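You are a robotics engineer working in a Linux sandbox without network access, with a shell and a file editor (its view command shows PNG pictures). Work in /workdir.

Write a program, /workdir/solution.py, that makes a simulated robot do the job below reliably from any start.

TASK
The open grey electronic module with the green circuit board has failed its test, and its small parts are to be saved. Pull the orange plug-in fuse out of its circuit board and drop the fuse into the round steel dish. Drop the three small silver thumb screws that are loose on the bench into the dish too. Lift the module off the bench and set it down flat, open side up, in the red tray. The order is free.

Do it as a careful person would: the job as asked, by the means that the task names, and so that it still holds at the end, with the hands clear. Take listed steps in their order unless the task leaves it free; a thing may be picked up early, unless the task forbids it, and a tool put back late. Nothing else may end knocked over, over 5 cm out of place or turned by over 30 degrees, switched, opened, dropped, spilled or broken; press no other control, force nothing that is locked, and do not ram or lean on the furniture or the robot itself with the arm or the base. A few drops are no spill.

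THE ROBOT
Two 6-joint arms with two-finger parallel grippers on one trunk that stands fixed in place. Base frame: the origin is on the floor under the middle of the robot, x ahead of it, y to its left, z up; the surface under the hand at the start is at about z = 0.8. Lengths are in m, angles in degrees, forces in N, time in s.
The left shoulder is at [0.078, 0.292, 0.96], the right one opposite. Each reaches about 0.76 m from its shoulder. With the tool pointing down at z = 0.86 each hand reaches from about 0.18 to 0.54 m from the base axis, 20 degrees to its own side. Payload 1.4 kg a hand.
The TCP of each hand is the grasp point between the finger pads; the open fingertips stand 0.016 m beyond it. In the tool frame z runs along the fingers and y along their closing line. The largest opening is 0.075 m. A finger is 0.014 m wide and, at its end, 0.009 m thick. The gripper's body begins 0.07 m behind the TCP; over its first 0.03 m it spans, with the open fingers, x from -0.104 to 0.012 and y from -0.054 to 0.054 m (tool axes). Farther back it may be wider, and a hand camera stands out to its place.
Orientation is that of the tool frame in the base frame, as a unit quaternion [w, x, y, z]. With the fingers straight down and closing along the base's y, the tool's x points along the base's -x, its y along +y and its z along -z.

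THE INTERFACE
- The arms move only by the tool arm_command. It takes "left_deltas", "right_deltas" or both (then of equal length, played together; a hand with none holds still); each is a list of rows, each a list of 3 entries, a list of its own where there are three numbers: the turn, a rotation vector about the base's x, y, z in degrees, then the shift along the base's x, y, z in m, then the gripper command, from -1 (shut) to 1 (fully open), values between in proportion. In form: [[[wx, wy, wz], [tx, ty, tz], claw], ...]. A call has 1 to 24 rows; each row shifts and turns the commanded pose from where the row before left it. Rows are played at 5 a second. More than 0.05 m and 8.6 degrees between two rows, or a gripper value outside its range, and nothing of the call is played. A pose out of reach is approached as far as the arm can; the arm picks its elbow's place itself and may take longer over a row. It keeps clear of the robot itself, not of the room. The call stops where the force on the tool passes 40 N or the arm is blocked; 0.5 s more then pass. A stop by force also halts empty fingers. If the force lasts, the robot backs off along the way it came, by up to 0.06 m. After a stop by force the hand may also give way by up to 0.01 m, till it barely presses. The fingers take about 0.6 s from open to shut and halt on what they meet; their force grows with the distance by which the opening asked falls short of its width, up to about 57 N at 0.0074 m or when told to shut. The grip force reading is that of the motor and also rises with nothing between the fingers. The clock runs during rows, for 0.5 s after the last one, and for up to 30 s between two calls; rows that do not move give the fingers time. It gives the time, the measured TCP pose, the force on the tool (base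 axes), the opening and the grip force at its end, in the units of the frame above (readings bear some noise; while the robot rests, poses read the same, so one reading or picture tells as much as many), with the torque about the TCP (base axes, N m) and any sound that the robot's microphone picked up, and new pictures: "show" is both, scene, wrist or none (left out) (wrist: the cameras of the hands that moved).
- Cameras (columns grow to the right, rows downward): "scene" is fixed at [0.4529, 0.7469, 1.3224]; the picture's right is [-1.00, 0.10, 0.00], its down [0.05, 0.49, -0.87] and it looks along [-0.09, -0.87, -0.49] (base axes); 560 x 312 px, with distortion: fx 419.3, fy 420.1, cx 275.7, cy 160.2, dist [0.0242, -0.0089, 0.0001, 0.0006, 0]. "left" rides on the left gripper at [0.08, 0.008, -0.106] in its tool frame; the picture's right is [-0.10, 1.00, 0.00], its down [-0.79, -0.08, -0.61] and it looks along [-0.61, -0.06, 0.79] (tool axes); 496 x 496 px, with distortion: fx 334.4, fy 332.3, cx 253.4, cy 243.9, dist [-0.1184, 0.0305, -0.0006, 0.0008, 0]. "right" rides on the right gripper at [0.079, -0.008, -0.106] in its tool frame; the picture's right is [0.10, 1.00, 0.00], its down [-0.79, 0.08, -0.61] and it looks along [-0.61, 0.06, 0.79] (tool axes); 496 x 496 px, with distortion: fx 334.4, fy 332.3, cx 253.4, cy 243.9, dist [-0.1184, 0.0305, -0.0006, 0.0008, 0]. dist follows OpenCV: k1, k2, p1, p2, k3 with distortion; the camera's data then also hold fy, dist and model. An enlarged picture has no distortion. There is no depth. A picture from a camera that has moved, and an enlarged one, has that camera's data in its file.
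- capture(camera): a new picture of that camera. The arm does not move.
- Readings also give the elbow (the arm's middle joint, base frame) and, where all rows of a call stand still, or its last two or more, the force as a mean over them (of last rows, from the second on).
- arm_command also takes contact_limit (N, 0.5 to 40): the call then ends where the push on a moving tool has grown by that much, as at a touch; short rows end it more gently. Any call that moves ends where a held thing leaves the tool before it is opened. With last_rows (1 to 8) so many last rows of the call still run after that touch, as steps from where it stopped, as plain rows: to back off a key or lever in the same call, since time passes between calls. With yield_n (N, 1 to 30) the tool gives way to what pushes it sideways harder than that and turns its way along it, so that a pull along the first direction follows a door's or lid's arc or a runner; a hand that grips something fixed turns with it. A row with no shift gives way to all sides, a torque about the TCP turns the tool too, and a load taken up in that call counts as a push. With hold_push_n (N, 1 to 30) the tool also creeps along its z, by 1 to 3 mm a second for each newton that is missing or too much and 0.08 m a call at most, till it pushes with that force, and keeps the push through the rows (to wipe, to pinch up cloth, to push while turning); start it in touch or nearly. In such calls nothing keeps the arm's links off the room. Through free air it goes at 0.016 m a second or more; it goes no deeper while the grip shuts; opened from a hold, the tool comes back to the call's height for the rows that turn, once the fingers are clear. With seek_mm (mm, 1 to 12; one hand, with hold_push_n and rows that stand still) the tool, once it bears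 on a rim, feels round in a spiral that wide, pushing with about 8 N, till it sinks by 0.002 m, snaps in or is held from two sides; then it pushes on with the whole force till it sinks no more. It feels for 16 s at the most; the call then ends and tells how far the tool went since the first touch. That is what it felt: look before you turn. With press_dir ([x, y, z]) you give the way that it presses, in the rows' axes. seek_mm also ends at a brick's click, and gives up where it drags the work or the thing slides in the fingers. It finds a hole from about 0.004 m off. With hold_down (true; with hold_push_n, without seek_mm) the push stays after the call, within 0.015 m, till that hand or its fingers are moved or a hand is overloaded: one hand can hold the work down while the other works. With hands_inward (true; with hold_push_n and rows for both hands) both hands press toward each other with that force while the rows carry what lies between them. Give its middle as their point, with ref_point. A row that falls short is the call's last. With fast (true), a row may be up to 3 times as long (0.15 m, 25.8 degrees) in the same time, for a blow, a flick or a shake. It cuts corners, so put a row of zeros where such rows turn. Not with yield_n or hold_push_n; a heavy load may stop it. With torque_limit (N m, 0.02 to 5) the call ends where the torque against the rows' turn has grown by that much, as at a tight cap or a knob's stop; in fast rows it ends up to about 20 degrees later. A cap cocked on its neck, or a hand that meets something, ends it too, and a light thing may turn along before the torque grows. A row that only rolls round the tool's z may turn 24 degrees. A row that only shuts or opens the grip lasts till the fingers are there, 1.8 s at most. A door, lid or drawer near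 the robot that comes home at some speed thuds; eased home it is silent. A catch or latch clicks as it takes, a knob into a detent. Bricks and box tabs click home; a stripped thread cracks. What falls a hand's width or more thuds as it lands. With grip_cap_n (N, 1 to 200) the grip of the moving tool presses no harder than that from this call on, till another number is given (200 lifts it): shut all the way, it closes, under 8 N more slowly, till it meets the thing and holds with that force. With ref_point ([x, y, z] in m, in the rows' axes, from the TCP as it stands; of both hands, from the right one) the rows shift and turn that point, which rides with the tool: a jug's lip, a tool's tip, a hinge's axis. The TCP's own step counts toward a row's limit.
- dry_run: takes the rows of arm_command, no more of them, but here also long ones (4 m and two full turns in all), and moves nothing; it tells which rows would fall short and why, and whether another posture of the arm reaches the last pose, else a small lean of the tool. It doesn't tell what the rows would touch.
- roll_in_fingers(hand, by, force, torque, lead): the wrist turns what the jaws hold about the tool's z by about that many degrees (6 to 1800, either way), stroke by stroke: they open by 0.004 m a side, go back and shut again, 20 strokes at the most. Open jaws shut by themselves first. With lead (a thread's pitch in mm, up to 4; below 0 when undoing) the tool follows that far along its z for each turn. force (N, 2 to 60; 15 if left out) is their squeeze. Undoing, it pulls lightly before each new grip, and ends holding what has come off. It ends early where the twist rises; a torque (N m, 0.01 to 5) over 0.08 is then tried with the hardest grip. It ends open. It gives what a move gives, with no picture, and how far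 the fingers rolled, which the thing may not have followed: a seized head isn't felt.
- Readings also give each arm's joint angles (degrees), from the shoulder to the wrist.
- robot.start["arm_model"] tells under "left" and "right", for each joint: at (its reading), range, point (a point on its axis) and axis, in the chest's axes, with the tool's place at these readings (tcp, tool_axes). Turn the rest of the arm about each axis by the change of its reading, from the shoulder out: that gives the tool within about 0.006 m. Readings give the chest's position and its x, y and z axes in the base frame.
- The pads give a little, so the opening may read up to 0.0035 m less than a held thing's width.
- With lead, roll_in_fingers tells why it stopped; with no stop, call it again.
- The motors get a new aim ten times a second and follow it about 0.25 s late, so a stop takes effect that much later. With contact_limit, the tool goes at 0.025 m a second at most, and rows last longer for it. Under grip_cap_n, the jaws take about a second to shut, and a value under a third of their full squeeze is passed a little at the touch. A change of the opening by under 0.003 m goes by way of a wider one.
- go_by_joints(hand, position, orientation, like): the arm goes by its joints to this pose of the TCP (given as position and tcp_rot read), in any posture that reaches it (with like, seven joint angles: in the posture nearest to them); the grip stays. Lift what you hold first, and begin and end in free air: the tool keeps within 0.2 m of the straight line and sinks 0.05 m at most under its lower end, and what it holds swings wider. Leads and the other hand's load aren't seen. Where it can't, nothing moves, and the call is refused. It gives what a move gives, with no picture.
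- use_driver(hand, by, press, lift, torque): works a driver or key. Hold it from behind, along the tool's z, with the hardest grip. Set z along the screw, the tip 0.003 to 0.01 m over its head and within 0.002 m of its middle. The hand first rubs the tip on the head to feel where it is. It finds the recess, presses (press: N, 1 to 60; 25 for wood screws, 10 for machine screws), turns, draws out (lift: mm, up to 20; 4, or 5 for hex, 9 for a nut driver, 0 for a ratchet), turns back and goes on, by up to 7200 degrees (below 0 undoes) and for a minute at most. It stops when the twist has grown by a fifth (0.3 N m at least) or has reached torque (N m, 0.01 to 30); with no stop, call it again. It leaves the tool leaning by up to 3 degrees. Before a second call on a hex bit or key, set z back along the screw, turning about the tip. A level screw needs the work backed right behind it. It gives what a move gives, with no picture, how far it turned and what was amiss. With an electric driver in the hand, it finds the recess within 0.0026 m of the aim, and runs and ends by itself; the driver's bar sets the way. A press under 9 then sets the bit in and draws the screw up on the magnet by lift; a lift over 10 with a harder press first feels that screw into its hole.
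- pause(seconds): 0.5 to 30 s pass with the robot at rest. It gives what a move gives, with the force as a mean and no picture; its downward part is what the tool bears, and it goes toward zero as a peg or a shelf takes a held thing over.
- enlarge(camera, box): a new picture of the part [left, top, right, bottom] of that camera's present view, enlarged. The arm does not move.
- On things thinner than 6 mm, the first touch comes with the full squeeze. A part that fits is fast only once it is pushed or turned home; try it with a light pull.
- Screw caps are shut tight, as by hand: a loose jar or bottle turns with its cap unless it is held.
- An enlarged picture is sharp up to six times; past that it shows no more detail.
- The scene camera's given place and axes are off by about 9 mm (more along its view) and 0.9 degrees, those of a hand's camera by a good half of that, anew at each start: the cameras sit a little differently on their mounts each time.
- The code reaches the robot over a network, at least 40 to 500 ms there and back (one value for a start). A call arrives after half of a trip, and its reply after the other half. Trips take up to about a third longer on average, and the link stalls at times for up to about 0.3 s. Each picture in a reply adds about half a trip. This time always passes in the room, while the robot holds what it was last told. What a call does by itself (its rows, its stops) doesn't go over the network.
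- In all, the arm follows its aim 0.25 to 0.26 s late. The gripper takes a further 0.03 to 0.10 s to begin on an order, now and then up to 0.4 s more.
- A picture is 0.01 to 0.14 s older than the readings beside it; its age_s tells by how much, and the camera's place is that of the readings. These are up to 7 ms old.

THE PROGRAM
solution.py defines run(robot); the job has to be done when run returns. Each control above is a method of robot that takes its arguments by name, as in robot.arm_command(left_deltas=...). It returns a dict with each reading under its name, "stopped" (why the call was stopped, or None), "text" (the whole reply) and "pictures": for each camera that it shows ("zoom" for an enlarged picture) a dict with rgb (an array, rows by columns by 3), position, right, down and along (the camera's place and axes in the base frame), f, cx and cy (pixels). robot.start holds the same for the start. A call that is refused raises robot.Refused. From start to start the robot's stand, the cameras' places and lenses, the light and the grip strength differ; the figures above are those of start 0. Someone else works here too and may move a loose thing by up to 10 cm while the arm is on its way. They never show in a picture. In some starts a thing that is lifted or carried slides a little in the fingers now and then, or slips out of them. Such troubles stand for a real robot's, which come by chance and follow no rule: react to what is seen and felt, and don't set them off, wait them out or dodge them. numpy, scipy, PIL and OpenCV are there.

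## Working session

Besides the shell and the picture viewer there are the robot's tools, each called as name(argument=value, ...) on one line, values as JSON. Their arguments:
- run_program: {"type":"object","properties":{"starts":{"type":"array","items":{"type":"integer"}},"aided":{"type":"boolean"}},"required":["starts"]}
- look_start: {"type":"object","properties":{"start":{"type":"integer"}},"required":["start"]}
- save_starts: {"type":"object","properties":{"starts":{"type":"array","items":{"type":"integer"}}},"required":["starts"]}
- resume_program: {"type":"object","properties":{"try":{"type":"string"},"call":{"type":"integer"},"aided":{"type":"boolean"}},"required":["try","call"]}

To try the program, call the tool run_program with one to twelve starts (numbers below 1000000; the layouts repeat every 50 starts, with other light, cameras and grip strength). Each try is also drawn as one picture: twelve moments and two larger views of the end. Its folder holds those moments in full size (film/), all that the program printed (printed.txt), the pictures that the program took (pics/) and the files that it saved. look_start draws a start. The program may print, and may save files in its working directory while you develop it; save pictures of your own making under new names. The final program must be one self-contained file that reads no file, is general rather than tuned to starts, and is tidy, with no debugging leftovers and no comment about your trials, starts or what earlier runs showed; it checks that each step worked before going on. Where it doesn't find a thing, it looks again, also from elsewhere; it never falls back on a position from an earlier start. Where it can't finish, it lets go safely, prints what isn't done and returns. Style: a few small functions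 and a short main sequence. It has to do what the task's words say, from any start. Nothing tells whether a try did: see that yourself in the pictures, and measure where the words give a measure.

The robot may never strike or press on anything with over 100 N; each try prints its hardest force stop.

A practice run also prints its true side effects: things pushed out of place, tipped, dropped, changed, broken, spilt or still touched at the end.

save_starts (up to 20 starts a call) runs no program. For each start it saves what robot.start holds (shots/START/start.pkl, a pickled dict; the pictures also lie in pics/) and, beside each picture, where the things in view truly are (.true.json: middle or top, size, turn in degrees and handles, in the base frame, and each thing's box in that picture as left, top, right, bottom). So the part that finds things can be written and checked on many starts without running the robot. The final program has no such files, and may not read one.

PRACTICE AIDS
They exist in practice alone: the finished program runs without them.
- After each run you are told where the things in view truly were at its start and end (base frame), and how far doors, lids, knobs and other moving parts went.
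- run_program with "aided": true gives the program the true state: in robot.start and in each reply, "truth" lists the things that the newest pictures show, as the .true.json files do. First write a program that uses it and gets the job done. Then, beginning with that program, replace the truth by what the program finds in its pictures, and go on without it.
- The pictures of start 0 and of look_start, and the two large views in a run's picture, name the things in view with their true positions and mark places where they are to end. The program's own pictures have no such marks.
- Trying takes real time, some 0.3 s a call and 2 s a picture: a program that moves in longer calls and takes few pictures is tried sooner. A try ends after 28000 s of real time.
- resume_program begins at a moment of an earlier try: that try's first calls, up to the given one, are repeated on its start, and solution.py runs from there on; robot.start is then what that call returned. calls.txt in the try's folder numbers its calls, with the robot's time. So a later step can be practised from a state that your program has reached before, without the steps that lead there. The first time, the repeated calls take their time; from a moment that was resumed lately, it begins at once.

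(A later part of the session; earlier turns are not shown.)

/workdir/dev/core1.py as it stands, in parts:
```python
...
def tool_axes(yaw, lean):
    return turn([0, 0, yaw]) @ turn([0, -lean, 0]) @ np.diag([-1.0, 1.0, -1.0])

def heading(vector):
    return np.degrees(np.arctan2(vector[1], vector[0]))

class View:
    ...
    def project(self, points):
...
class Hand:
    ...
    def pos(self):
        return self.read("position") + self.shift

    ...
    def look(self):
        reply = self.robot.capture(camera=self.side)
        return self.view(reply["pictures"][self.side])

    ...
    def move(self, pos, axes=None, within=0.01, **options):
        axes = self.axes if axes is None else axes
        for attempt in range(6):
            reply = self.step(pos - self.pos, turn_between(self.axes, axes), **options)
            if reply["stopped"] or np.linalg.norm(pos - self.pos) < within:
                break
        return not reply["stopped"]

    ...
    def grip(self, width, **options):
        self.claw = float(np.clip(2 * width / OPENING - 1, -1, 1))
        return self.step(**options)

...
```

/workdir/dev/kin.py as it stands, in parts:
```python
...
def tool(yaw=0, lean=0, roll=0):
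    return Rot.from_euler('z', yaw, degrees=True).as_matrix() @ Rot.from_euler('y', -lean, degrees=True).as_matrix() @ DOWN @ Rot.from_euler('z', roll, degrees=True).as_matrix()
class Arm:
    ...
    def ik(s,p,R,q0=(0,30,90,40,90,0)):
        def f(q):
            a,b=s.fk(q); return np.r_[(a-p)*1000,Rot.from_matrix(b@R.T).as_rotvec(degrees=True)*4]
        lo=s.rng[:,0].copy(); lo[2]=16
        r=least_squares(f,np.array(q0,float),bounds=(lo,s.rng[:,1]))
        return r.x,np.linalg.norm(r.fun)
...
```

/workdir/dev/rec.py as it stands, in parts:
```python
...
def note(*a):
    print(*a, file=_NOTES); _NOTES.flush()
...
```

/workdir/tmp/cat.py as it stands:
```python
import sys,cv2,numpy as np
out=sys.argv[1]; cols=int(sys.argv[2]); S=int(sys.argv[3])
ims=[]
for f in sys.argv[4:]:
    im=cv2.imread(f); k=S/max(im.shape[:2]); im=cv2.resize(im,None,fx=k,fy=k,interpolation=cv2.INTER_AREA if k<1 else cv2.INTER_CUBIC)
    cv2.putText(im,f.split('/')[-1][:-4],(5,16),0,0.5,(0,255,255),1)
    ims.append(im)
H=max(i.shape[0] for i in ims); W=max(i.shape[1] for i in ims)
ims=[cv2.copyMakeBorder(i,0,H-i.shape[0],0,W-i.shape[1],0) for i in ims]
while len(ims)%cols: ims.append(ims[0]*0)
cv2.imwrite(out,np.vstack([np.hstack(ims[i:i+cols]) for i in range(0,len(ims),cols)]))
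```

View /workdir/runs/008_start3/film.png

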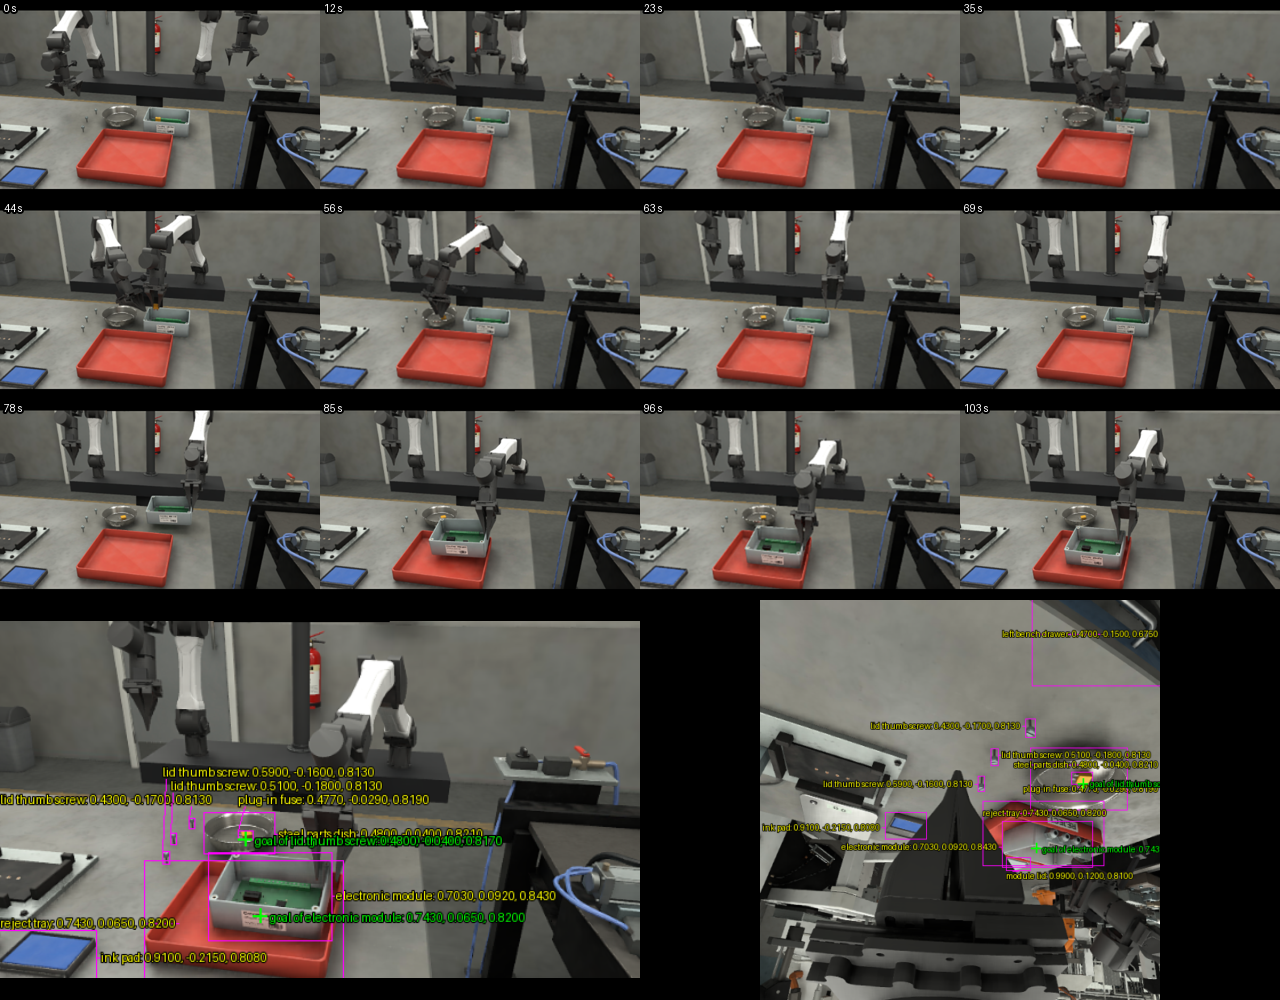

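```bash
cd /workdir && ls runs/008_start3/pics | grep png | tr '\n' ' '; cd runs/008_start3/pics; python ../../../tmp/cat.py ../../../tmp/a.png 4 400 $(ls *_right.png | sed -n '2,9p') $(ls *_left.png | tail -8)
```

```text
000_left.png 000_right.png 000_scene.png 004_right.png 007_left.png 008_left.png 013_right.png 016_right.png 021_right.png 025_right.png 035_left.png 038_left.png 046_left.png 049_left.png 050_right.png 054_right.png 057_right.png 058_left.png 059_right.png 060_left.png 060_scene.png 068_left.png 070_left.png 073_left.png 076_left.png 081_left.png 084_left.png 088_left.png 089_scene.png 092_left.png 101_left.png 102_scene.png 109_scene.png 110_left.png 127_left.png 128_scene.png 131_left.png 
```

View /workdir/tmp/a.png

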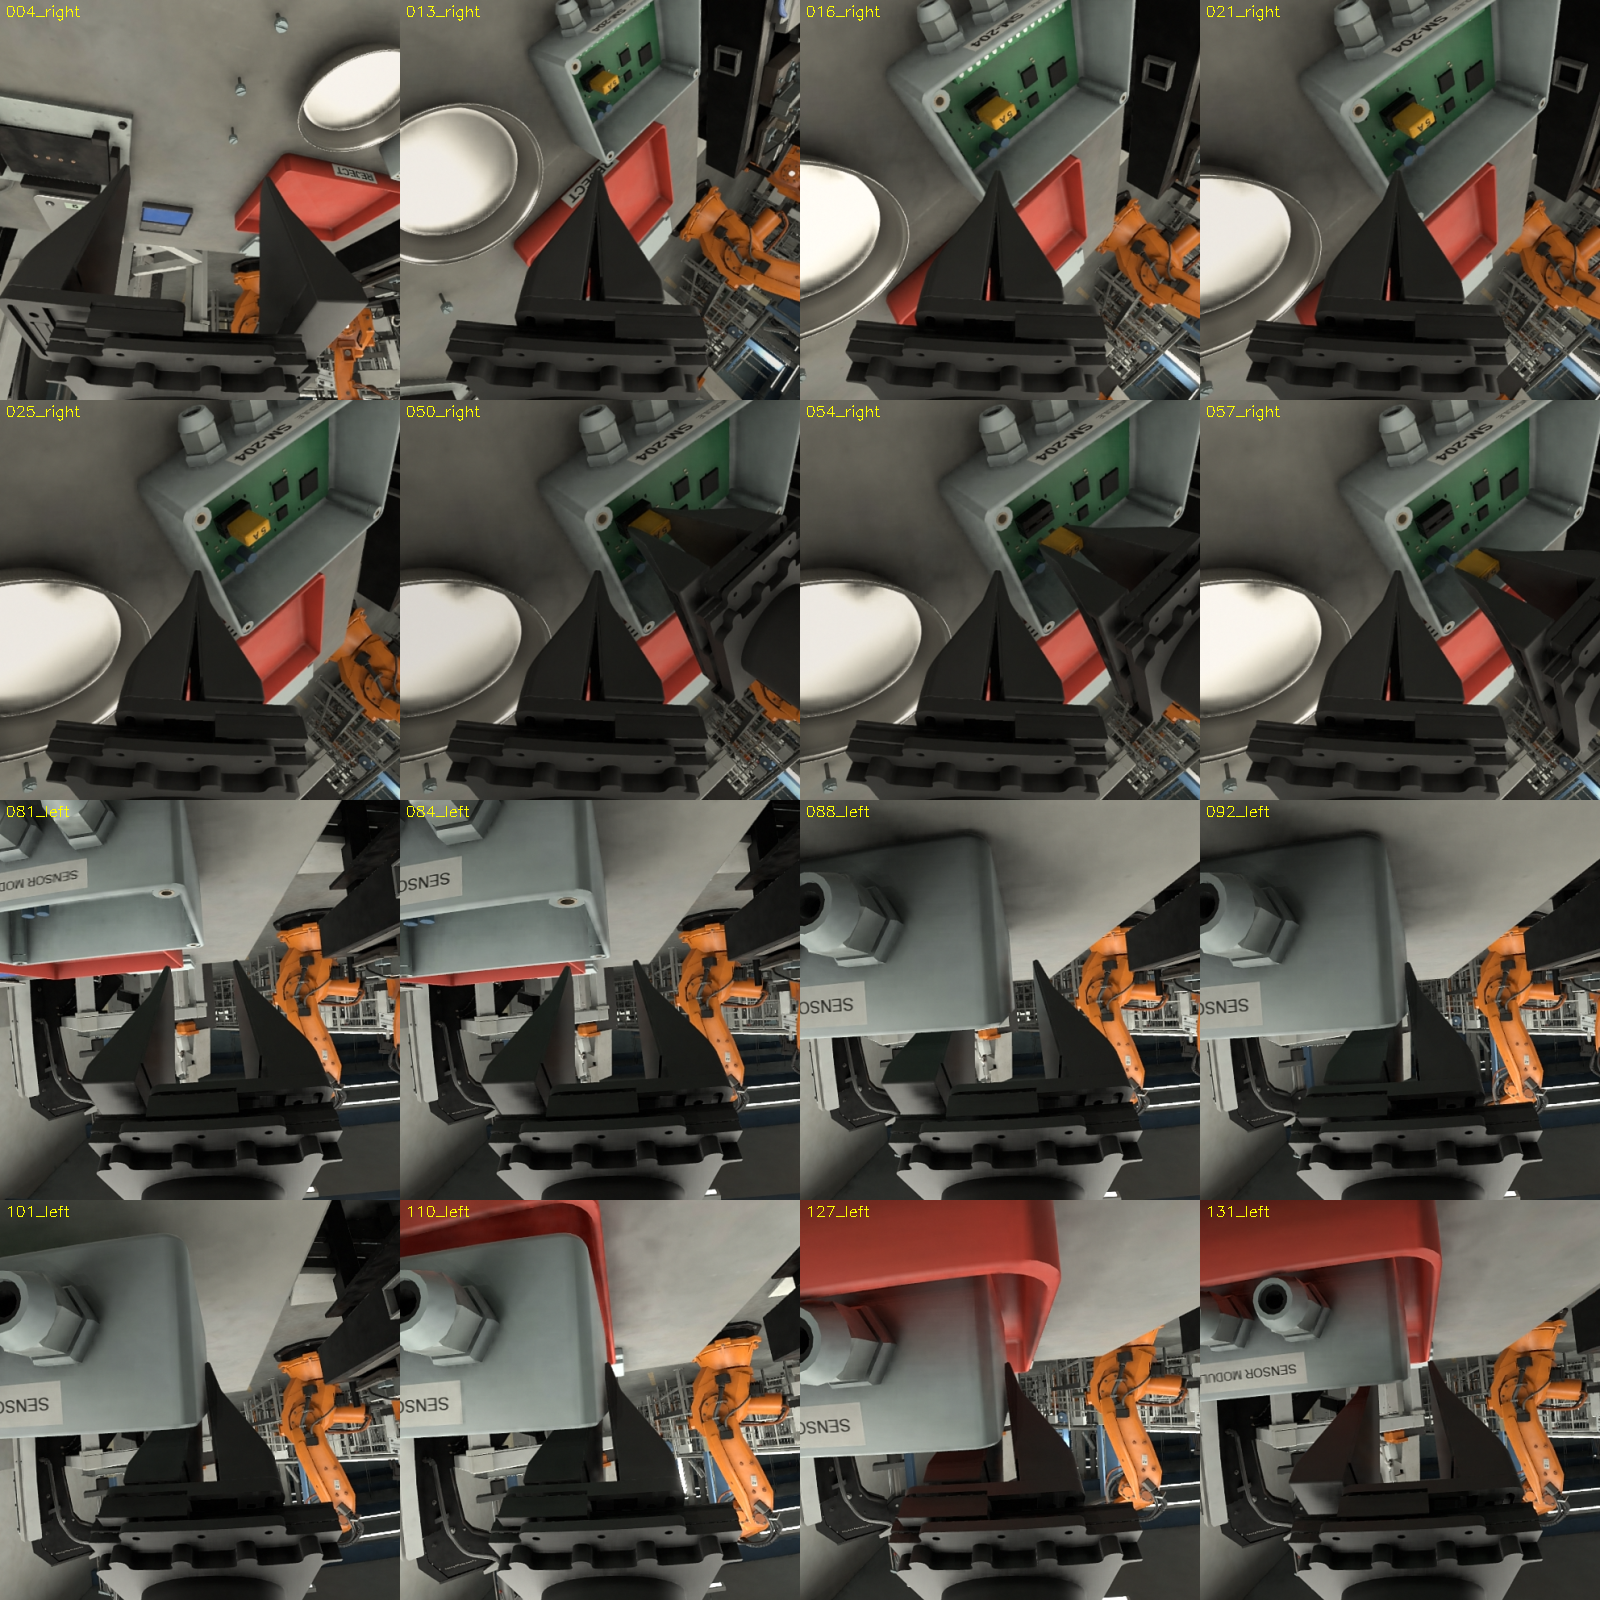

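```bash
cd /workdir && cat > tmp/reach.py <<'E'
import sys; sys.path.insert(0,'dev')
from kin import *
np.set_printoptions(precision=1,suppress=True)
st=pickle.load(open('/workdir/shots/0/start.pkl','rb')); L=Arm(st,'left')
for yaw in (0,-10):
 for y in (0.16,0.19):
  for lean in (35,40,45,50,55,60):
    out=[]
    for z in (0.85,0.88,0.91,0.93):
        lo,hi=0.55,0.85
        for _ in range(9):
            m=(lo+hi)/2
            if L.ik(np.array([m,y,z]),tool(yaw,lean))[1]<0.5: lo=m
            else: hi=m
        out.append(round(lo,3))
    print(yaw,y,lean,out)
E
python tmp/reach.py; python tmp/cat.py tmp/a.png 2 800 runs/008_start3/pics/{089,102,109,128}_scene.png
```

```text
0 0.16 35 [0.667, 0.66, 0.65, 0.642]
0 0.16 40 [0.689, 0.681, 0.672, 0.665]
0 0.16 45 [0.709, 0.703, 0.694, 0.687]
0 0.16 50 [0.729, 0.723, 0.715, 0.709]
0 0.16 55 [0.747, 0.742, 0.735, 0.73]
0 0.16 60 [0.763, 0.759, 0.754, 0.749]
0 0.19 35 [0.675, 0.667, 0.657, 0.65]
0 0.19 40 [0.696, 0.689, 0.679, 0.672]
0 0.19 45 [0.716, 0.71, 0.701, 0.695]
0 0.19 50 [0.736, 0.73, 0.722, 0.716]
0 0.19 55 [0.753, 0.749, 0.742, 0.737]
0 0.19 60 [0.77, 0.766, 0.76, 0.756]
-10 0.16 35 [0.67, 0.662, 0.653, 0.645]
-10 0.16 40 [0.692, 0.685, 0.675, 0.668]
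-10 0.16 45 [0.712, 0.706, 0.698, 0.691]
-10 0.16 50 [0.732, 0.726, 0.719, 0.713]
-10 0.16 55 [0.75, 0.745, 0.739, 0.733]
-10 0.16 60 [0.767, 0.763, 0.757, 0.753]
-10 0.19 35 [0.677, 0.668, 0.659, 0.651]
-10 0.19 40 [0.698, 0.691, 0.682, 0.674]
-10 0.19 45 [0.718, 0.712, 0.704, 0.697]
-10 0.19 50 [0.737, 0.732, 0.725, 0.719]
-10 0.19 55 [0.756, 0.751, 0.745, 0.739]
-10 0.19 60 [0.772, 0.768, 0.763, 0.758]
```

View /workdir/tmp/a.png

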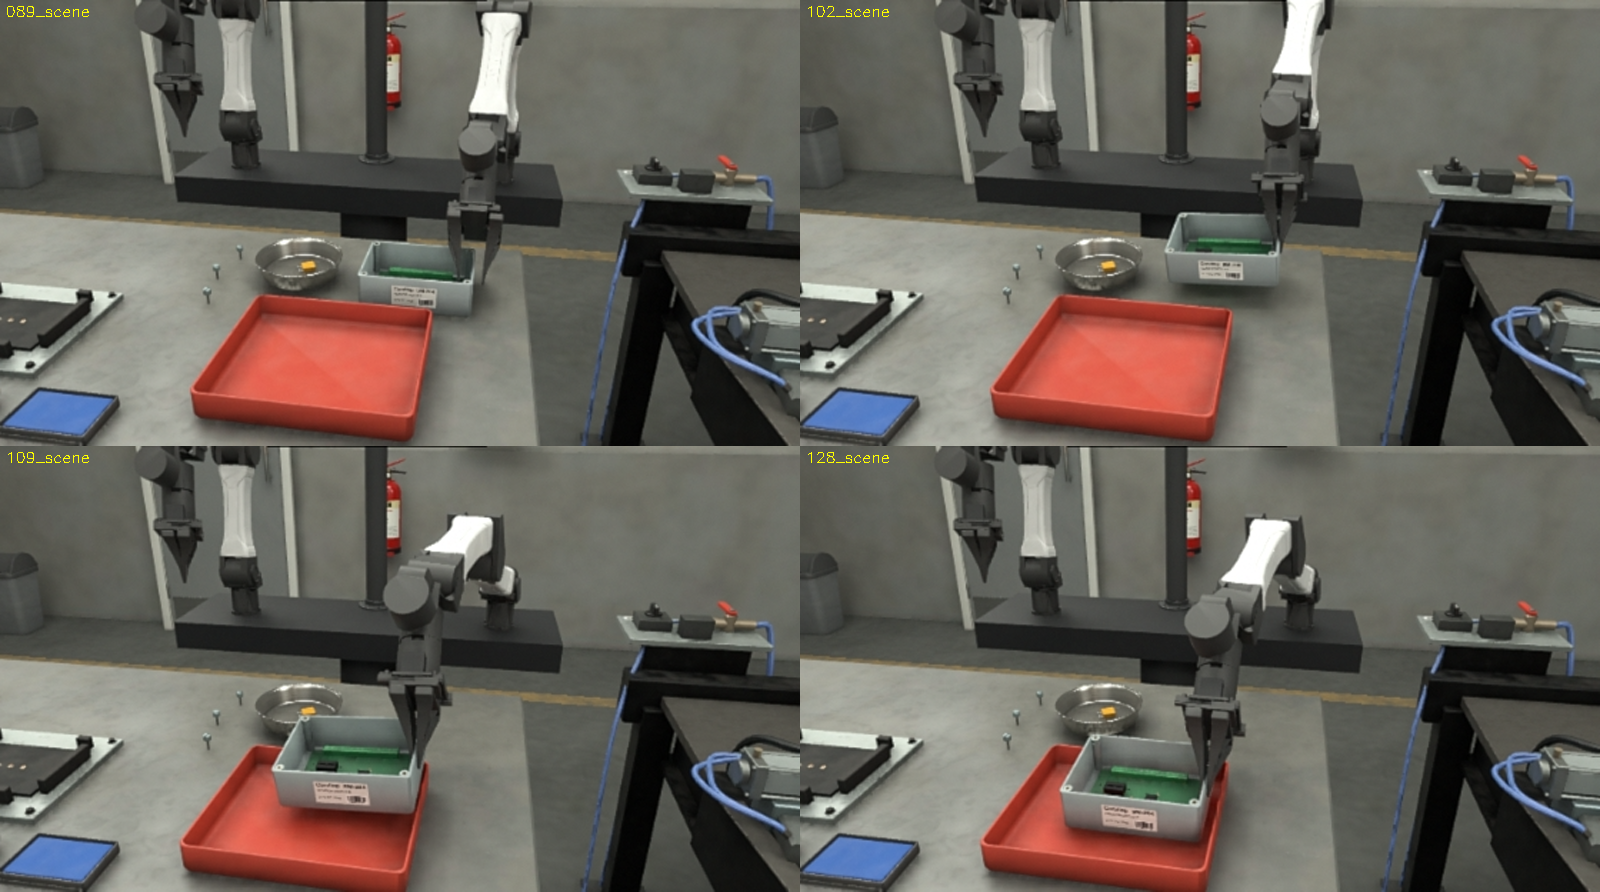

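```bash
cd /workdir && cat > dev/e7.py <<'E'

def T(robot, name): return [(t['centre'], t['yaw'], t['tilt']) for t in robot.truth if t['name'] == name]
def zoom(robot, hand, point, half):
    v = hand.look(); px = v.project(point)
    box = np.clip(np.r_[px - half, px + half], 0, 495).round().astype(int).tolist()
    r = robot.enlarge(camera=hand.side, box=box); note('zoom', box, r['pictures']['zoom']['rgb'].shape, r['pictures']['zoom']['f'])
def run(robot):
    state = dict(robot.start); L, R = Hand(robot, 'left', state), Hand(robot, 'right', state)
    sh = np.array(T(robot, 'steel parts dish')[0][0]) - [0.38, 0.01, 0.821]; sh[2] = 0
    m = sh + [0.4, 0.22, 0.86]; tray = sh + [0.63, 0.12, 0.84]; dish = sh + [0.38, 0.01, 0.842]
    screws = sh + np.array([[0.33, -0.12, 0.8225], [0.41, -0.13, 0.8225], [0.49, -0.11, 0.8225]])
    for h in (L, R): h.move(np.r_[h.pos[:2], max(h.pos[2], 0.96)])
    L.move(np.array([0.38, 0.22, 1.04]), tool_axes(0, 15)); L.look()
    R.move(np.array([0.38, -0.2, 1.04]), tool_axes(10, 15)); R.look()
    L.move(np.array([0.3, 0.35, 1.02]), tool_axes(0, 10))
    R.move(np.array([0.42, -0.05, 1.06]), tool_axes(45, 35)); R.look()
    R.move(tray + [-0.15, -0.17, 0.22], tool_axes(35, 40)); R.look()
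    R.move(tray + [-0.1, -0.15, 0.24], tool_axes(35, 50)); R.look()
    robot.enlarge(camera='right', box=[0, 0, 496, 248])
    R.move(dish + [-0.02, -0.02, 0.14], tool_axes(40, 25)); R.look()
    R.grip(0.03)
    for s in screws:
        A = tool_axes(heading(s - [0.06, -0.3, 0]), 25)
        R.move(s + [0, 0, 0.12], A); zoom(robot, R, s, 50)
        R.move(s + [0, 0, 0.05], A); zoom(robot, R, s, 50)
        R.move(s + [0, 0, 0.09], A)
    note('end', [(t['name'], t['centre']) for t in robot.truth])
E
cat dev/core1.py dev/e7.py dev/rec.py > solution.py
```

```text
(no output)
```

run_program(starts=[0,1,2,3,4,5,7,8], aided=true)

```text
start 0: the program ran to its end; ended at 32 s after 41 calls; force stops 0; side effects: none; picture: runs/009_start0/film.png
truly, at the start (base frame, m): electronic module middle [0.388, 0.22, 0.83], turned -90.0 degrees; plug-in fuse middle [0.396, 0.18, 0.828], turned -90.0 degrees; steel parts dish middle [0.38, 0.01, 0.821], turned -90.0 degrees; lid thumb screw middle [0.33, -0.12, 0.813], turned -90.0 degrees; lid thumb screw middle [0.41, -0.13, 0.813], turned -90.0 degrees; lid thumb screw middle [0.49, -0.11, 0.813], turned -90.0 degrees; reject tray middle [0.63, 0.12, 0.82], turned -90.0 degrees; left bench drawer middle [0.37, -0.1, 0.675], slid to 0.0 (shut 0.0, open 0.36); red nest clamp middle [0.61, -0.529, 1.022], turned to 95.0 degrees (shut -2.0, open 95.0); record card middle [0.53, -0.66, 0.8], turned -87.0 degrees; bench scale tare button middle [0.772, -0.411, 0.819], slid to -0.0 (shut 0.0, open 0.002); ink pad middle [0.81, -0.165, 0.808], turned -90.0 degrees; rubber stamp middle [0.68, -0.63, 0.839], turned -90.0 degrees
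truly, at the end (base frame, m): electronic module middle [0.388, 0.22, 0.83], turned -90.0 degrees; plug-in fuse middle [0.396, 0.18, 0.828], turned -90.0 degrees; steel parts dish middle [0.38, 0.01, 0.821], turned -90.0 degrees; lid thumb screw middle [0.33, -0.12, 0.813], turned -90.0 degrees; lid thumb screw middle [0.41, -0.13, 0.813], turned -90.0 degrees; lid thumb screw middle [0.49, -0.11, 0.813], turned -90.0 degrees; reject tray middle [0.63, 0.12, 0.82], turned -90.0 degrees; ink pad middle [0.81, -0.165, 0.808], turned -90.0 degrees; red nest clamp middle [0.61, -0.529, 1.022], turned to 95.0 degrees (shut -2.0, open 95.0); bench scale middle [0.86, -0.35, 0.809], turned -90.0 degrees
truly, parts that move: left bench drawer slides from 0 (shut) to 360 (open) mm: 0 at the start, 0 to 0 on the way, 0 at the end; red nest clamp turns from -2 (shut) to 95 (open) degrees: 95 at the start, 95 to 95 on the way, 95 at the end; bench scale tare button slides from 0 (shut) to 2 (open) mm: -0 at the start, -0 to -0 on the way, -0 at the end; contact pins slides from 0 (shut) to 2 (open) mm: -0 at the start, -0 to -0 on the way, -0 at the end

start 1: the program ran to its end; ended at 47 s after 41 calls; force stops 0; side effects: none; picture: runs/009_start1/film.png
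truly, at the start (base frame, m): electronic module middle [0.438, 0.12, 0.83], turned -90.0 degrees; plug-in fuse middle [0.446, 0.08, 0.828], turned -90.0 degrees; steel parts dish middle [0.43, -0.09, 0.821], turned -90.0 degrees; lid thumb screw middle [0.38, -0.22, 0.813], turned -90.0 degrees; lid thumb screw middle [0.46, -0.23, 0.813], turned -90.0 degrees; lid thumb screw middle [0.54, -0.21, 0.813], turned -90.0 degrees; reject tray middle [0.68, 0.02, 0.82], turned -90.0 degrees; left bench drawer middle [0.42, -0.2, 0.675], slid to 0.0 (shut 0.0, open 0.36)
truly, at the end (base frame, m): electronic module middle [0.438, 0.12, 0.83], turned -90.0 degrees; plug-in fuse middle [0.446, 0.08, 0.828], turned -90.0 degrees; steel parts dish middle [0.43, -0.09, 0.821], turned -90.0 degrees; lid thumb screw middle [0.38, -0.22, 0.813], turned -90.0 degrees; lid thumb screw middle [0.46, -0.23, 0.813], turned -90.0 degrees; lid thumb screw middle [0.54, -0.21, 0.813], turned -90.0 degrees; reject tray middle [0.68, 0.02, 0.82], turned -90.0 degrees; ink pad middle [0.86, -0.265, 0.808], turned -90.0 degrees; bench scale tare button middle [0.822, -0.512, 0.819], slid to -0.0 (shut 0.0, open 0.002); red nest clamp middle [0.66, -0.629, 1.022], turned to 95.0 degrees (shut -2.0, open 95.0)
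truly, parts that move: left bench drawer slides from 0 (shut) to 360 (open) mm: 0 at the start, 0 to 0 on the way, 0 at the end; bench scale tare button slides from 0 (shut) to 2 (open) mm: -0 at the start, -0 to -0 on the way, -0 at the end; red nest clamp turns from -2 (shut) to 95 (open) degrees: 95 at the start, 95 to 95 on the way, 95 at the end

start 2: the program ran to its end; ended at 35 s after 43 calls; force stops 0; side effects: none; picture: runs/009_start2/film.png
truly, at the start (base frame, m): electronic module middle [0.438, 0.22, 0.83], turned -90.0 degrees; plug-in fuse middle [0.446, 0.18, 0.828], turned -90.0 degrees; steel parts dish middle [0.43, 0.01, 0.821], turned -90.0 degrees; lid thumb screw middle [0.38, -0.12, 0.813], turned -90.0 degrees; lid thumb screw middle [0.46, -0.13, 0.813], turned -90.0 degrees; lid thumb screw middle [0.54, -0.11, 0.813], turned -90.0 degrees; reject tray middle [0.68, 0.12, 0.82], turned -90.0 degrees; contact pins middle [0.66, -0.37, 0.816], slid to -0.0 (shut 0.0, open 0.002); left bench drawer middle [0.42, -0.1, 0.675], slid to 0.0 (shut 0.0, open 0.36); red nest clamp middle [0.66, -0.529, 1.022], turned to 95.0 degrees (shut -2.0, open 95.0)
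truly, at the end (base frame, m): electronic module middle [0.438, 0.22, 0.83], turned -90.0 degrees; plug-in fuse middle [0.446, 0.18, 0.828], turned -90.0 degrees; steel parts dish middle [0.43, 0.01, 0.821], turned -90.0 degrees; lid thumb screw middle [0.38, -0.12, 0.813], turned -90.0 degrees; lid thumb screw middle [0.46, -0.13, 0.813], turned -90.0 degrees; lid thumb screw middle [0.54, -0.11, 0.813], turned -90.0 degrees; reject tray middle [0.68, 0.12, 0.82], turned -90.0 degrees; contact pins middle [0.66, -0.37, 0.816], slid to -0.0 (shut 0.0, open 0.002); ink pad middle [0.86, -0.165, 0.808], turned -90.0 degrees; red nest clamp middle [0.66, -0.529, 1.022], turned to 95.0 degrees (shut -2.0, open 95.0); bench scale middle [0.91, -0.35, 0.809], turned -90.0 degrees
truly, parts that move: contact pins slides from 0 (shut) to 2 (open) mm: -0 at the start, -0 to -0 on the way, -0 at the end; left bench drawer slides from 0 (shut) to 360 (open) mm: 0 at the start, 0 to 0 on the way, 0 at the end; red nest clamp turns from -2 (shut) to 95 (open) degrees: 95 at the start, 95 to 95 on the way, 95 at the end

start 3: the program ran to its end; ended at 40 s after 51 calls; force stops 0; side effects: none; picture: runs/009_start3/film.png
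truly, at the start (base frame, m): electronic module middle [0.488, 0.17, 0.83], turned -90.0 degrees; plug-in fuse middle [0.496, 0.13, 0.828], turned -90.0 degrees; steel parts dish middle [0.48, -0.04, 0.821], turned -90.0 degrees; lid thumb screw middle [0.43, -0.17, 0.813], turned -90.0 degrees; lid thumb screw middle [0.51, -0.18, 0.813], turned -90.0 degrees; lid thumb screw middle [0.59, -0.16, 0.813], turned -90.0 degrees; reject tray middle [0.73, 0.07, 0.82], turned -90.0 degrees; left bench drawer middle [0.47, -0.15, 0.675], slid to 0.0 (shut 0.0, open 0.36)
truly, at the end (base frame, m): electronic module middle [0.488, 0.17, 0.83], turned -90.0 degrees; plug-in fuse middle [0.496, 0.13, 0.828], turned -90.0 degrees; steel parts dish middle [0.48, -0.04, 0.821], turned -90.0 degrees; lid thumb screw middle [0.43, -0.17, 0.813], turned -90.0 degrees; lid thumb screw middle [0.51, -0.18, 0.813], turned -90.0 degrees; lid thumb screw middle [0.59, -0.16, 0.813], turned -90.0 degrees; reject tray middle [0.73, 0.07, 0.82], turned -90.0 degrees; ink pad middle [0.91, -0.215, 0.808], turned -90.0 degrees
truly, parts that move: left bench drawer slides from 0 (shut) to 360 (open) mm: 0 at the start, 0 to 0 on the way, 0 at the end

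start 4: the program ran to its end; ended at 36 s after 40 calls; force stops 0; side effects: none; picture: runs/009_start4/film.png
truly, at the start (base frame, m): electronic module middle [0.388, 0.17, 0.83], turned -90.0 degrees; plug-in fuse middle [0.396, 0.13, 0.828], turned -90.0 degrees; steel parts dish middle [0.38, -0.04, 0.821], turned -90.0 degrees; lid thumb screw middle [0.33, -0.17, 0.813], turned -90.0 degrees; lid thumb screw middle [0.41, -0.18, 0.813], turned -90.0 degrees; lid thumb screw middle [0.49, -0.16, 0.813], turned -90.0 degrees; reject tray middle [0.63, 0.07, 0.82], turned -90.0 degrees; red nest clamp middle [0.61, -0.579, 1.022], turned to 95.0 degrees (shut -2.0, open 95.0); ink pad middle [0.81, -0.215, 0.808], turned -90.0 degrees; bench scale tare button middle [0.772, -0.461, 0.819], slid to -0.0 (shut 0.0, open 0.002); record card middle [0.53, -0.71, 0.8], turned -87.0 degrees
truly, at the end (base frame, m): electronic module middle [0.388, 0.17, 0.83], turned -90.0 degrees; plug-in fuse middle [0.396, 0.13, 0.828], turned -90.0 degrees; steel parts dish middle [0.38, -0.04, 0.821], turned -90.0 degrees; lid thumb screw middle [0.33, -0.17, 0.813], turned -90.0 degrees; lid thumb screw middle [0.41, -0.18, 0.813], turned -90.0 degrees; lid thumb screw middle [0.49, -0.16, 0.813], turned -90.0 degrees; reject tray middle [0.63, 0.07, 0.82], turned -90.0 degrees; ink pad middle [0.81, -0.215, 0.808], turned -90.0 degrees; bench scale tare button middle [0.772, -0.461, 0.819], slid to -0.0 (shut 0.0, open 0.002); red nest clamp middle [0.61, -0.579, 1.022], turned to 95.0 degrees (shut -2.0, open 95.0)
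truly, parts that move: red nest clamp turns from -2 (shut) to 95 (open) degrees: 95 at the start, 95 to 95 on the way, 95 at the end; bench scale tare button slides from 0 (shut) to 2 (open) mm: -0 at the start, -0 to -0 on the way, -0 at the end; contact pins slides from 0 (shut) to 2 (open) mm: -0 at the start, -0 to -0 on the way, -0 at the end

start 5: the program ran to its end; ended at 32 s after 42 calls; force stops 0; side effects: none; picture: runs/009_start5/film.png
truly, at the start (base frame, m): electronic module middle [0.438, 0.17, 0.83], turned -90.0 degrees; plug-in fuse middle [0.446, 0.13, 0.828], turned -90.0 degrees; steel parts dish middle [0.43, -0.04, 0.821], turned -90.0 degrees; lid thumb screw middle [0.38, -0.17, 0.813], turned -90.0 degrees; lid thumb screw middle [0.46, -0.18, 0.813], turned -90.0 degrees; lid thumb screw middle [0.54, -0.16, 0.813], turned -90.0 degrees; reject tray middle [0.68, 0.07, 0.82], turned -90.0 degrees; left bench drawer middle [0.42, -0.15, 0.675], slid to 0.0 (shut 0.0, open 0.36)
truly, at the end (base frame, m): electronic module middle [0.438, 0.17, 0.83], turned -90.0 degrees; plug-in fuse middle [0.446, 0.13, 0.828], turned -90.0 degrees; steel parts dish middle [0.43, -0.04, 0.821], turned -90.0 degrees; lid thumb screw middle [0.38, -0.17, 0.813], turned -90.0 degrees; lid thumb screw middle [0.46, -0.18, 0.813], turned -90.0 degrees; lid thumb screw middle [0.54, -0.16, 0.813], turned -90.0 degrees; reject tray middle [0.68, 0.07, 0.82], turned -90.0 degrees; ink pad middle [0.86, -0.215, 0.808], turned -90.0 degrees
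truly, parts that move: left bench drawer slides from 0 (shut) to 360 (open) mm: 0 at the start, 0 to 0 on the way, 0 at the end

start 7: the program ran to its end; ended at 29 s after 40 calls; force stops 0; side effects: none; picture: runs/009_start7/film.png
truly, at the start (base frame, m): electronic module middle [0.438, 0.12, 0.83], turned -90.0 degrees; plug-in fuse middle [0.446, 0.08, 0.828], turned -90.0 degrees; steel parts dish middle [0.43, -0.09, 0.821], turned -90.0 degrees; lid thumb screw middle [0.38, -0.22, 0.813], turned -90.0 degrees; lid thumb screw middle [0.46, -0.23, 0.813], turned -90.0 degrees; lid thumb screw middle [0.54, -0.21, 0.813], turned -90.0 degrees; reject tray middle [0.68, 0.02, 0.82], turned -90.0 degrees; left bench drawer middle [0.42, -0.2, 0.675], slid to 0.0 (shut 0.0, open 0.36)
truly, at the end (base frame, m): electronic module middle [0.438, 0.12, 0.83], turned -90.0 degrees; plug-in fuse middle [0.446, 0.08, 0.828], turned -90.0 degrees; steel parts dish middle [0.43, -0.09, 0.821], turned -90.0 degrees; lid thumb screw middle [0.38, -0.22, 0.813], turned -90.0 degrees; lid thumb screw middle [0.46, -0.23, 0.813], turned -90.0 degrees; lid thumb screw middle [0.54, -0.21, 0.813], turned -90.0 degrees; reject tray middle [0.68, 0.02, 0.82], turned -90.0 degrees; ink pad middle [0.86, -0.265, 0.808], turned -90.0 degrees
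truly, parts that move: left bench drawer slides from 0 (shut) to 360 (open) mm: 0 at the start, 0 to 0 on the way, 0 at the end

start 8: the program ran to its end; ended at 40 s after 42 calls; force stops 0; side effects: none; picture: runs/009_start8/film.png
truly, at the start (base frame, m): electronic module middle [0.438, 0.22, 0.83], turned -90.0 degrees; plug-in fuse middle [0.446, 0.18, 0.828], turned -90.0 degrees; steel parts dish middle [0.43, 0.01, 0.821], turned -90.0 degrees; lid thumb screw middle [0.38, -0.12, 0.813], turned -90.0 degrees; lid thumb screw middle [0.46, -0.13, 0.813], turned -90.0 degrees; lid thumb screw middle [0.54, -0.11, 0.813], turned -90.0 degrees; reject tray middle [0.68, 0.12, 0.82], turned -90.0 degrees; left bench drawer middle [0.42, -0.1, 0.675], slid to 0.0 (shut 0.0, open 0.36); red nest clamp middle [0.66, -0.529, 1.022], turned to 95.0 degrees (shut -2.0, open 95.0)
truly, at the end (base frame, m): electronic module middle [0.438, 0.22, 0.83], turned -90.0 degrees; plug-in fuse middle [0.446, 0.18, 0.828], turned -90.0 degrees; steel parts dish middle [0.43, 0.01, 0.821], turned -90.0 degrees; lid thumb screw middle [0.38, -0.12, 0.813], turned -90.0 degrees; lid thumb screw middle [0.46, -0.13, 0.813], turned -90.0 degrees; lid thumb screw middle [0.54, -0.11, 0.813], turned -90.0 degrees; reject tray middle [0.68, 0.12, 0.82], turned -90.0 degrees; ink pad middle [0.86, -0.165, 0.808], turned -90.0 degrees
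truly, parts that move: left bench drawer slides from 0 (shut) to 360 (open) mm: 0 at the start, 0 to 0 on the way, 0 at the end; red nest clamp turns from -2 (shut) to 95 (open) degrees: 95 at the start, 95 to 95 on the way, 95 at the end
```

```bash
cd /workdir && ls runs/009_start0/pics | grep png | tr '\n' ' '; grep zoom runs/009_start0/notes.txt | head -2; grep -h -i -E "reach|stopp" runs/009_start*/notes.txt | cut -c1-330 | head -12; python tmp/cat.py tmp/a.png 6 330 $(for s in 0 1 3 4; do ls runs/009_start$s/pics/*_left.png | sed -n 2p; ls runs/009_start$s/pics/*_right.png | sed -n '2,6p'; done)
```

```text
000_left.png 000_right.png 000_scene.png 004_left.png 007_right.png 010_right.png 013_right.png 015_right.png 016_zoom.png 018_right.png 022_right.png 023_zoom.png 025_right.png 026_zoom.png 030_right.png 031_zoom.png 033_right.png 034_zoom.png 040_right.png 041_zoom.png 043_right.png 044_zoom.png zoom [218, 10, 318, 110] (496, 496, 3) 1470.9
zoom [207, 91, 307, 191] (496, 496, 3) 1585.3
  #10 t=12 R d=[164.0, -45.0, -6.0] p=[565.2, -92.4, 1052.1] rv=[12.7, -37.3, 34.7] F=[-2.1, -0.8, -0.3] M=[-0.04, 0.03, -0.06] op=74.9 gf=0 {'right hand out of reach, approached as far as the arm can': "row 6 (row 6: the arm can't take that pose from this posture; short by 0.016 m and 1.0 degrees)"}
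  #11 t=13 R d=[15.0, -8.0, 8.0] p=[568.8, -91.7, 1065.9] rv=[12.7, -40.0, 34.8] F=[-4.5, -1.2, -1.3] M=[0.03, -0.08, -0.01] op=74.9 gf=0 {'right hand out of reach, approached as far as the arm can': "row 1 (row 1: the arm can't take that pose from this posture; short by 0.015 m and 1.0 degrees)"}
  #12 t=14 R d=[11.0, -8.0, -6.0] p=[570.2, -93.1, 1062.5] rv=[12.6, -39.6, 34.8] F=[-0.6, 0.7, 0.6] M=[0.02, 0.0, -0.07] op=74.9 gf=0 {'right hand out of reach, approached as far as the arm can': "row 1 (row 1: the arm can't take that pose from this posture; short by 0.013 m and 2.0 degrees)"}
  #13 t=15 R d=[10.0, -7.0, -2.0] p=[569.9, -94.4, 1055.2] rv=[12.6, -38.5, 34.7] F=[1.3, -0.1, -0.1] M=[-0.02, 0.1, -0.04] op=74.9 gf=0 {'right hand out of reach, approached as far as the arm can': "row 1 (row 1: the arm can't take that pose from this posture; short by 0.011 m and 1.0 degrees)"}
  #14 t=15 R d=[10.0, -6.0, 5.0] p=[571.5, -96.2, 1055.7] rv=[12.6, -38.6, 34.3] F=[1.5, 0.7, 0.8] M=[-0.06, 0.05, 0.0] op=74.9 gf=0 {'right hand out of reach, approached as far as the arm can': "row 1 (row 1: the arm can't take that pose from this posture; short by 0.011 m and 1.0 degrees)"}
  #15 t=16 R d=[8.0, -4.0, 4.0] p=[571.3, -98.0, 1056.9] rv=[12.5, -38.7, 34.2] F=[0.3, 0.1, -0.9] M=[0.0, 0.15, 0.01] op=74.9 gf=0 {'right hand out of reach, approached as far as the arm can': "row 1 (row 1: the arm can't take that pose from this posture; short by 0.009 m and 1.0 degrees)"}
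  #17 t=17 R d=[59.0, 18.0, 23.0] p=[576.8, -96.8, 1054.4] rv=[12.5, -39.4, 34.1] F=[-2.4, -0.4, -1.7] M=[0.0, -0.08, -0.04] op=74.9 gf=0 {'right hand out of reach, approached as far as the arm can': "row 1 (row 1: the arm can't take that pose from this posture; short by 0.02 m and 3.0 degrees)"}
  #18 t=18 R d=[53.0, 17.0, 26.0] p=[581.2, -95.3, 1069.6] rv=[12.8, -42.6, 34.1] F=[-2.2, -0.8, -0.1] M=[-0.01, -0.11, -0.05] op=74.9 gf=0 {'right hand out of reach, approached as far as the arm can': "row 1 (row 1: the arm can't take that pose from this posture; short by 0.018 m and 2.0 degrees)"}
  #19 t=19 R d=[49.0, 15.0, 10.0] p=[579.1, -95.7, 1059.4] rv=[13.0, -40.6, 34.2] F=[-0.7, -0.4, -0.7] M=[-0.05, 0.04, -0.01] op=74.9 gf=0 {'right hand out of reach, approached as far as the arm can': "row 1 (row 1: the arm can't take that pose from this posture; short by 0.025 m and 3.0 degrees)"}
  #20 t=20 R d=[51.0, 16.0, 21.0] p=[580.1, -95.9, 1061.3] rv=[13.0, -41.1, 33.9] F=[-0.5, 0.9, -0.3] M=[-0.03, 0.0, -0.03] op=74.9 gf=0 {'right hand out of reach, approached as far as the arm can': "row 1 (row 1: the arm can't take that pose from this posture; short by 0.023 m and 3.0 degrees)"}
  #21 t=20 R d=[50.0, 16.0, 19.0] p=[584.4, -94.3, 1065.5] rv=[13.2, -42.5, 34.0] F=[-2.9, -0.4, 0.9] M=[0.0, -0.09, 0.01] op=74.9 gf=0 {'right hand out of reach, approached as far as the arm can': "row 1 (row 1: the arm can't take that pose from this posture; short by 0.025 m and 3.0 degrees)"}
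  #22 t=21 R d=[46.0, 14.0, 15.0] p=[585.9, -94.4, 1062.4] rv=[13.5, -42.2, 33.9] F=[-1.2, -0.9, 0.4] M=[-0.03, -0.04, -0.05] op=74.9 gf=0 {'right hand out of reach, approached as far as the arm can': "row 1 (row 1: the arm can't take that pose from this posture; short by 0.024 m and 3.0 degrees)"}
```

View /workdir/tmp/a.png

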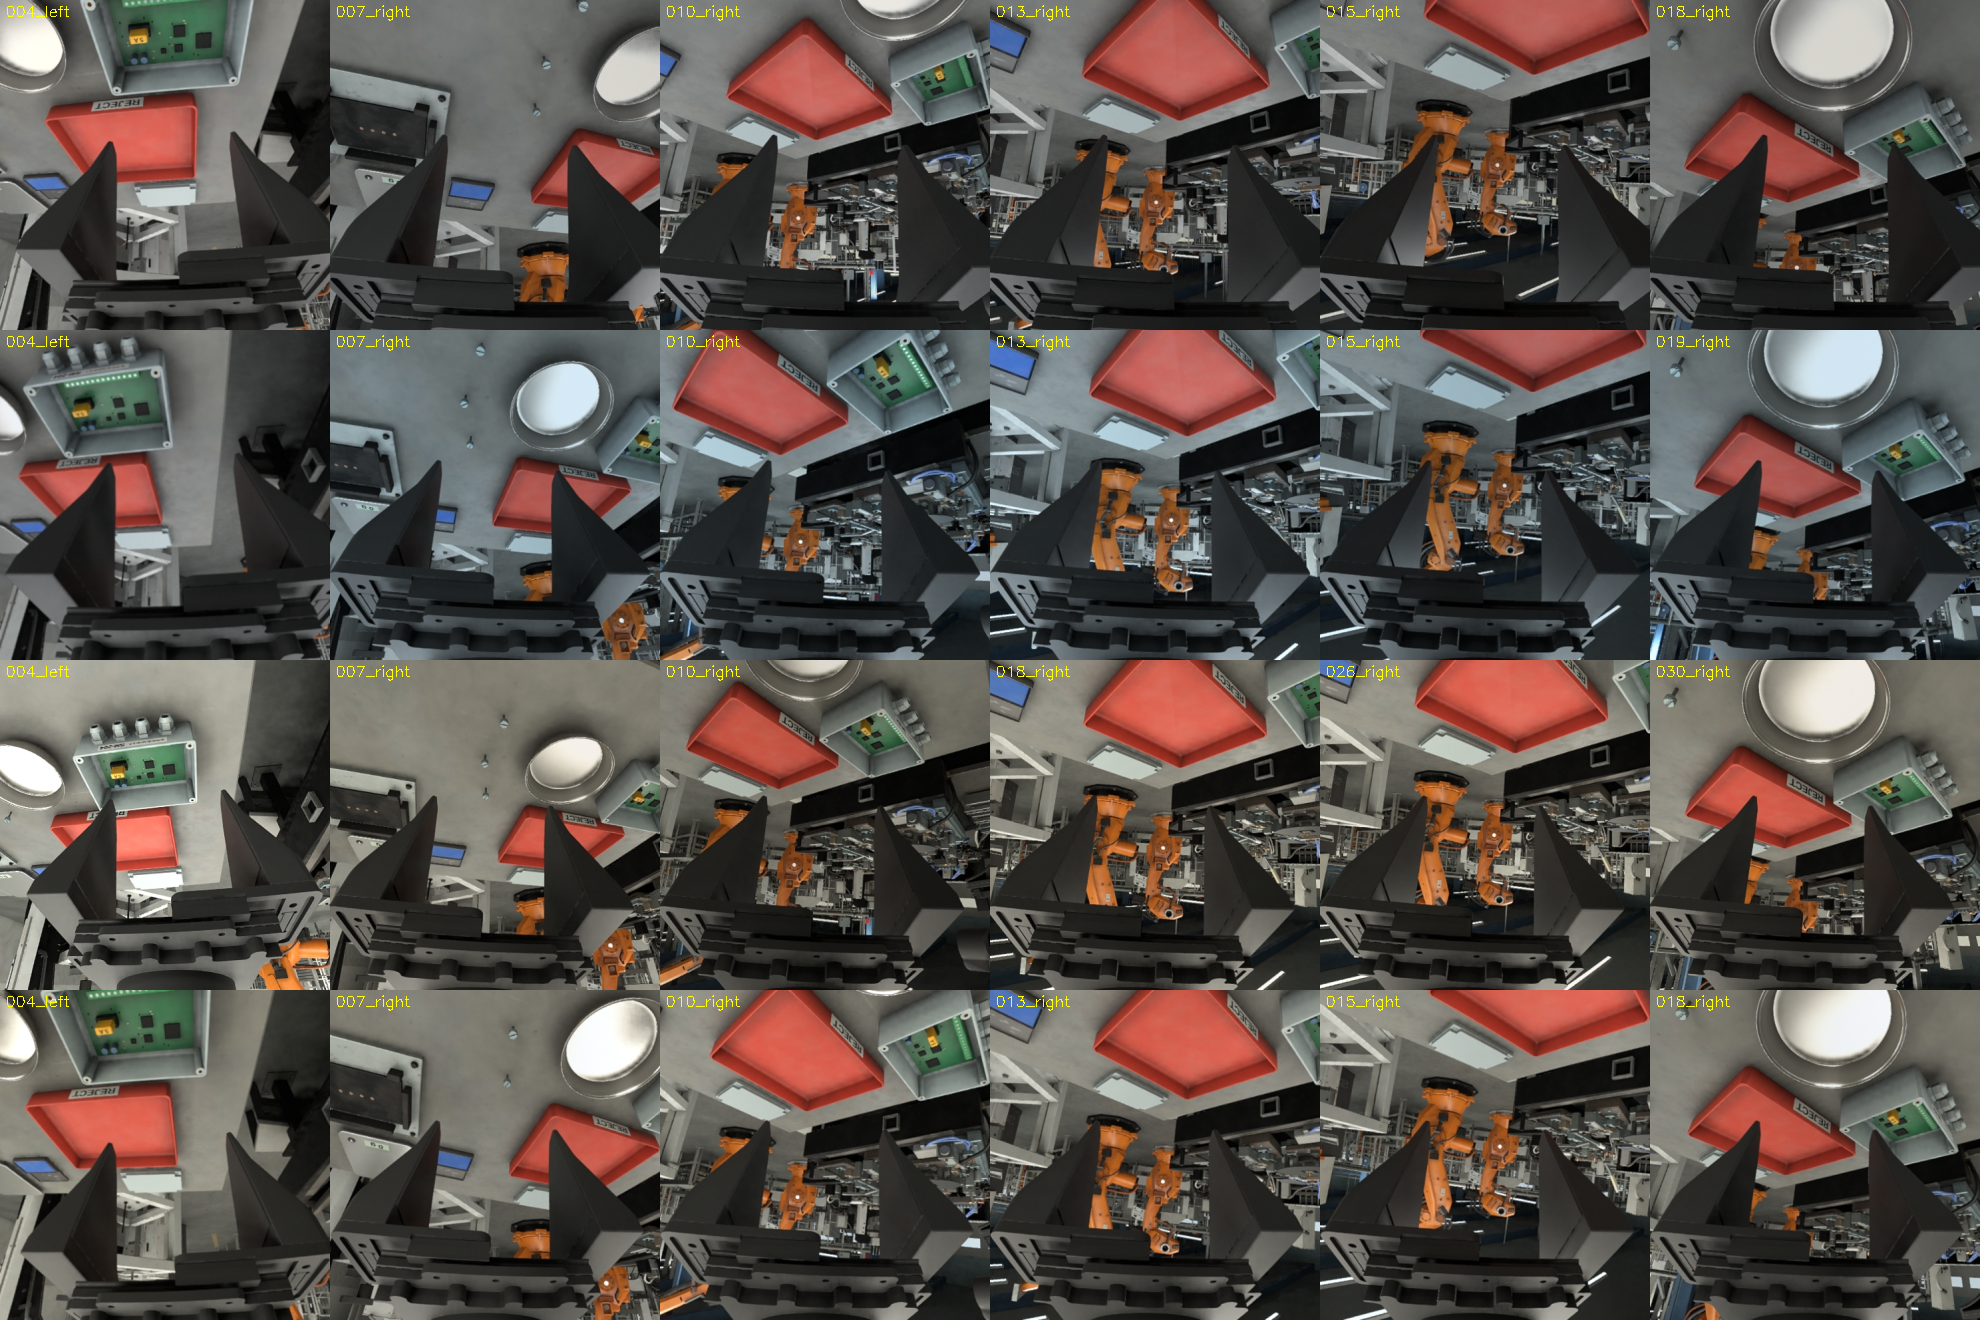

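```bash
cd /workdir && python tmp/cat.py tmp/a.png 12 160 $(for s in 0 1 2 3 4 5 7 8; do ls runs/009_start$s/pics/*_zoom.png | sed -n '2,7p'; done); python tmp/cat.py tmp/m1.png 6 300 $(for s in 0 3; do ls runs/009_start$s/pics/*_right.png | tail -6; done)
```

```text
(no output)
```

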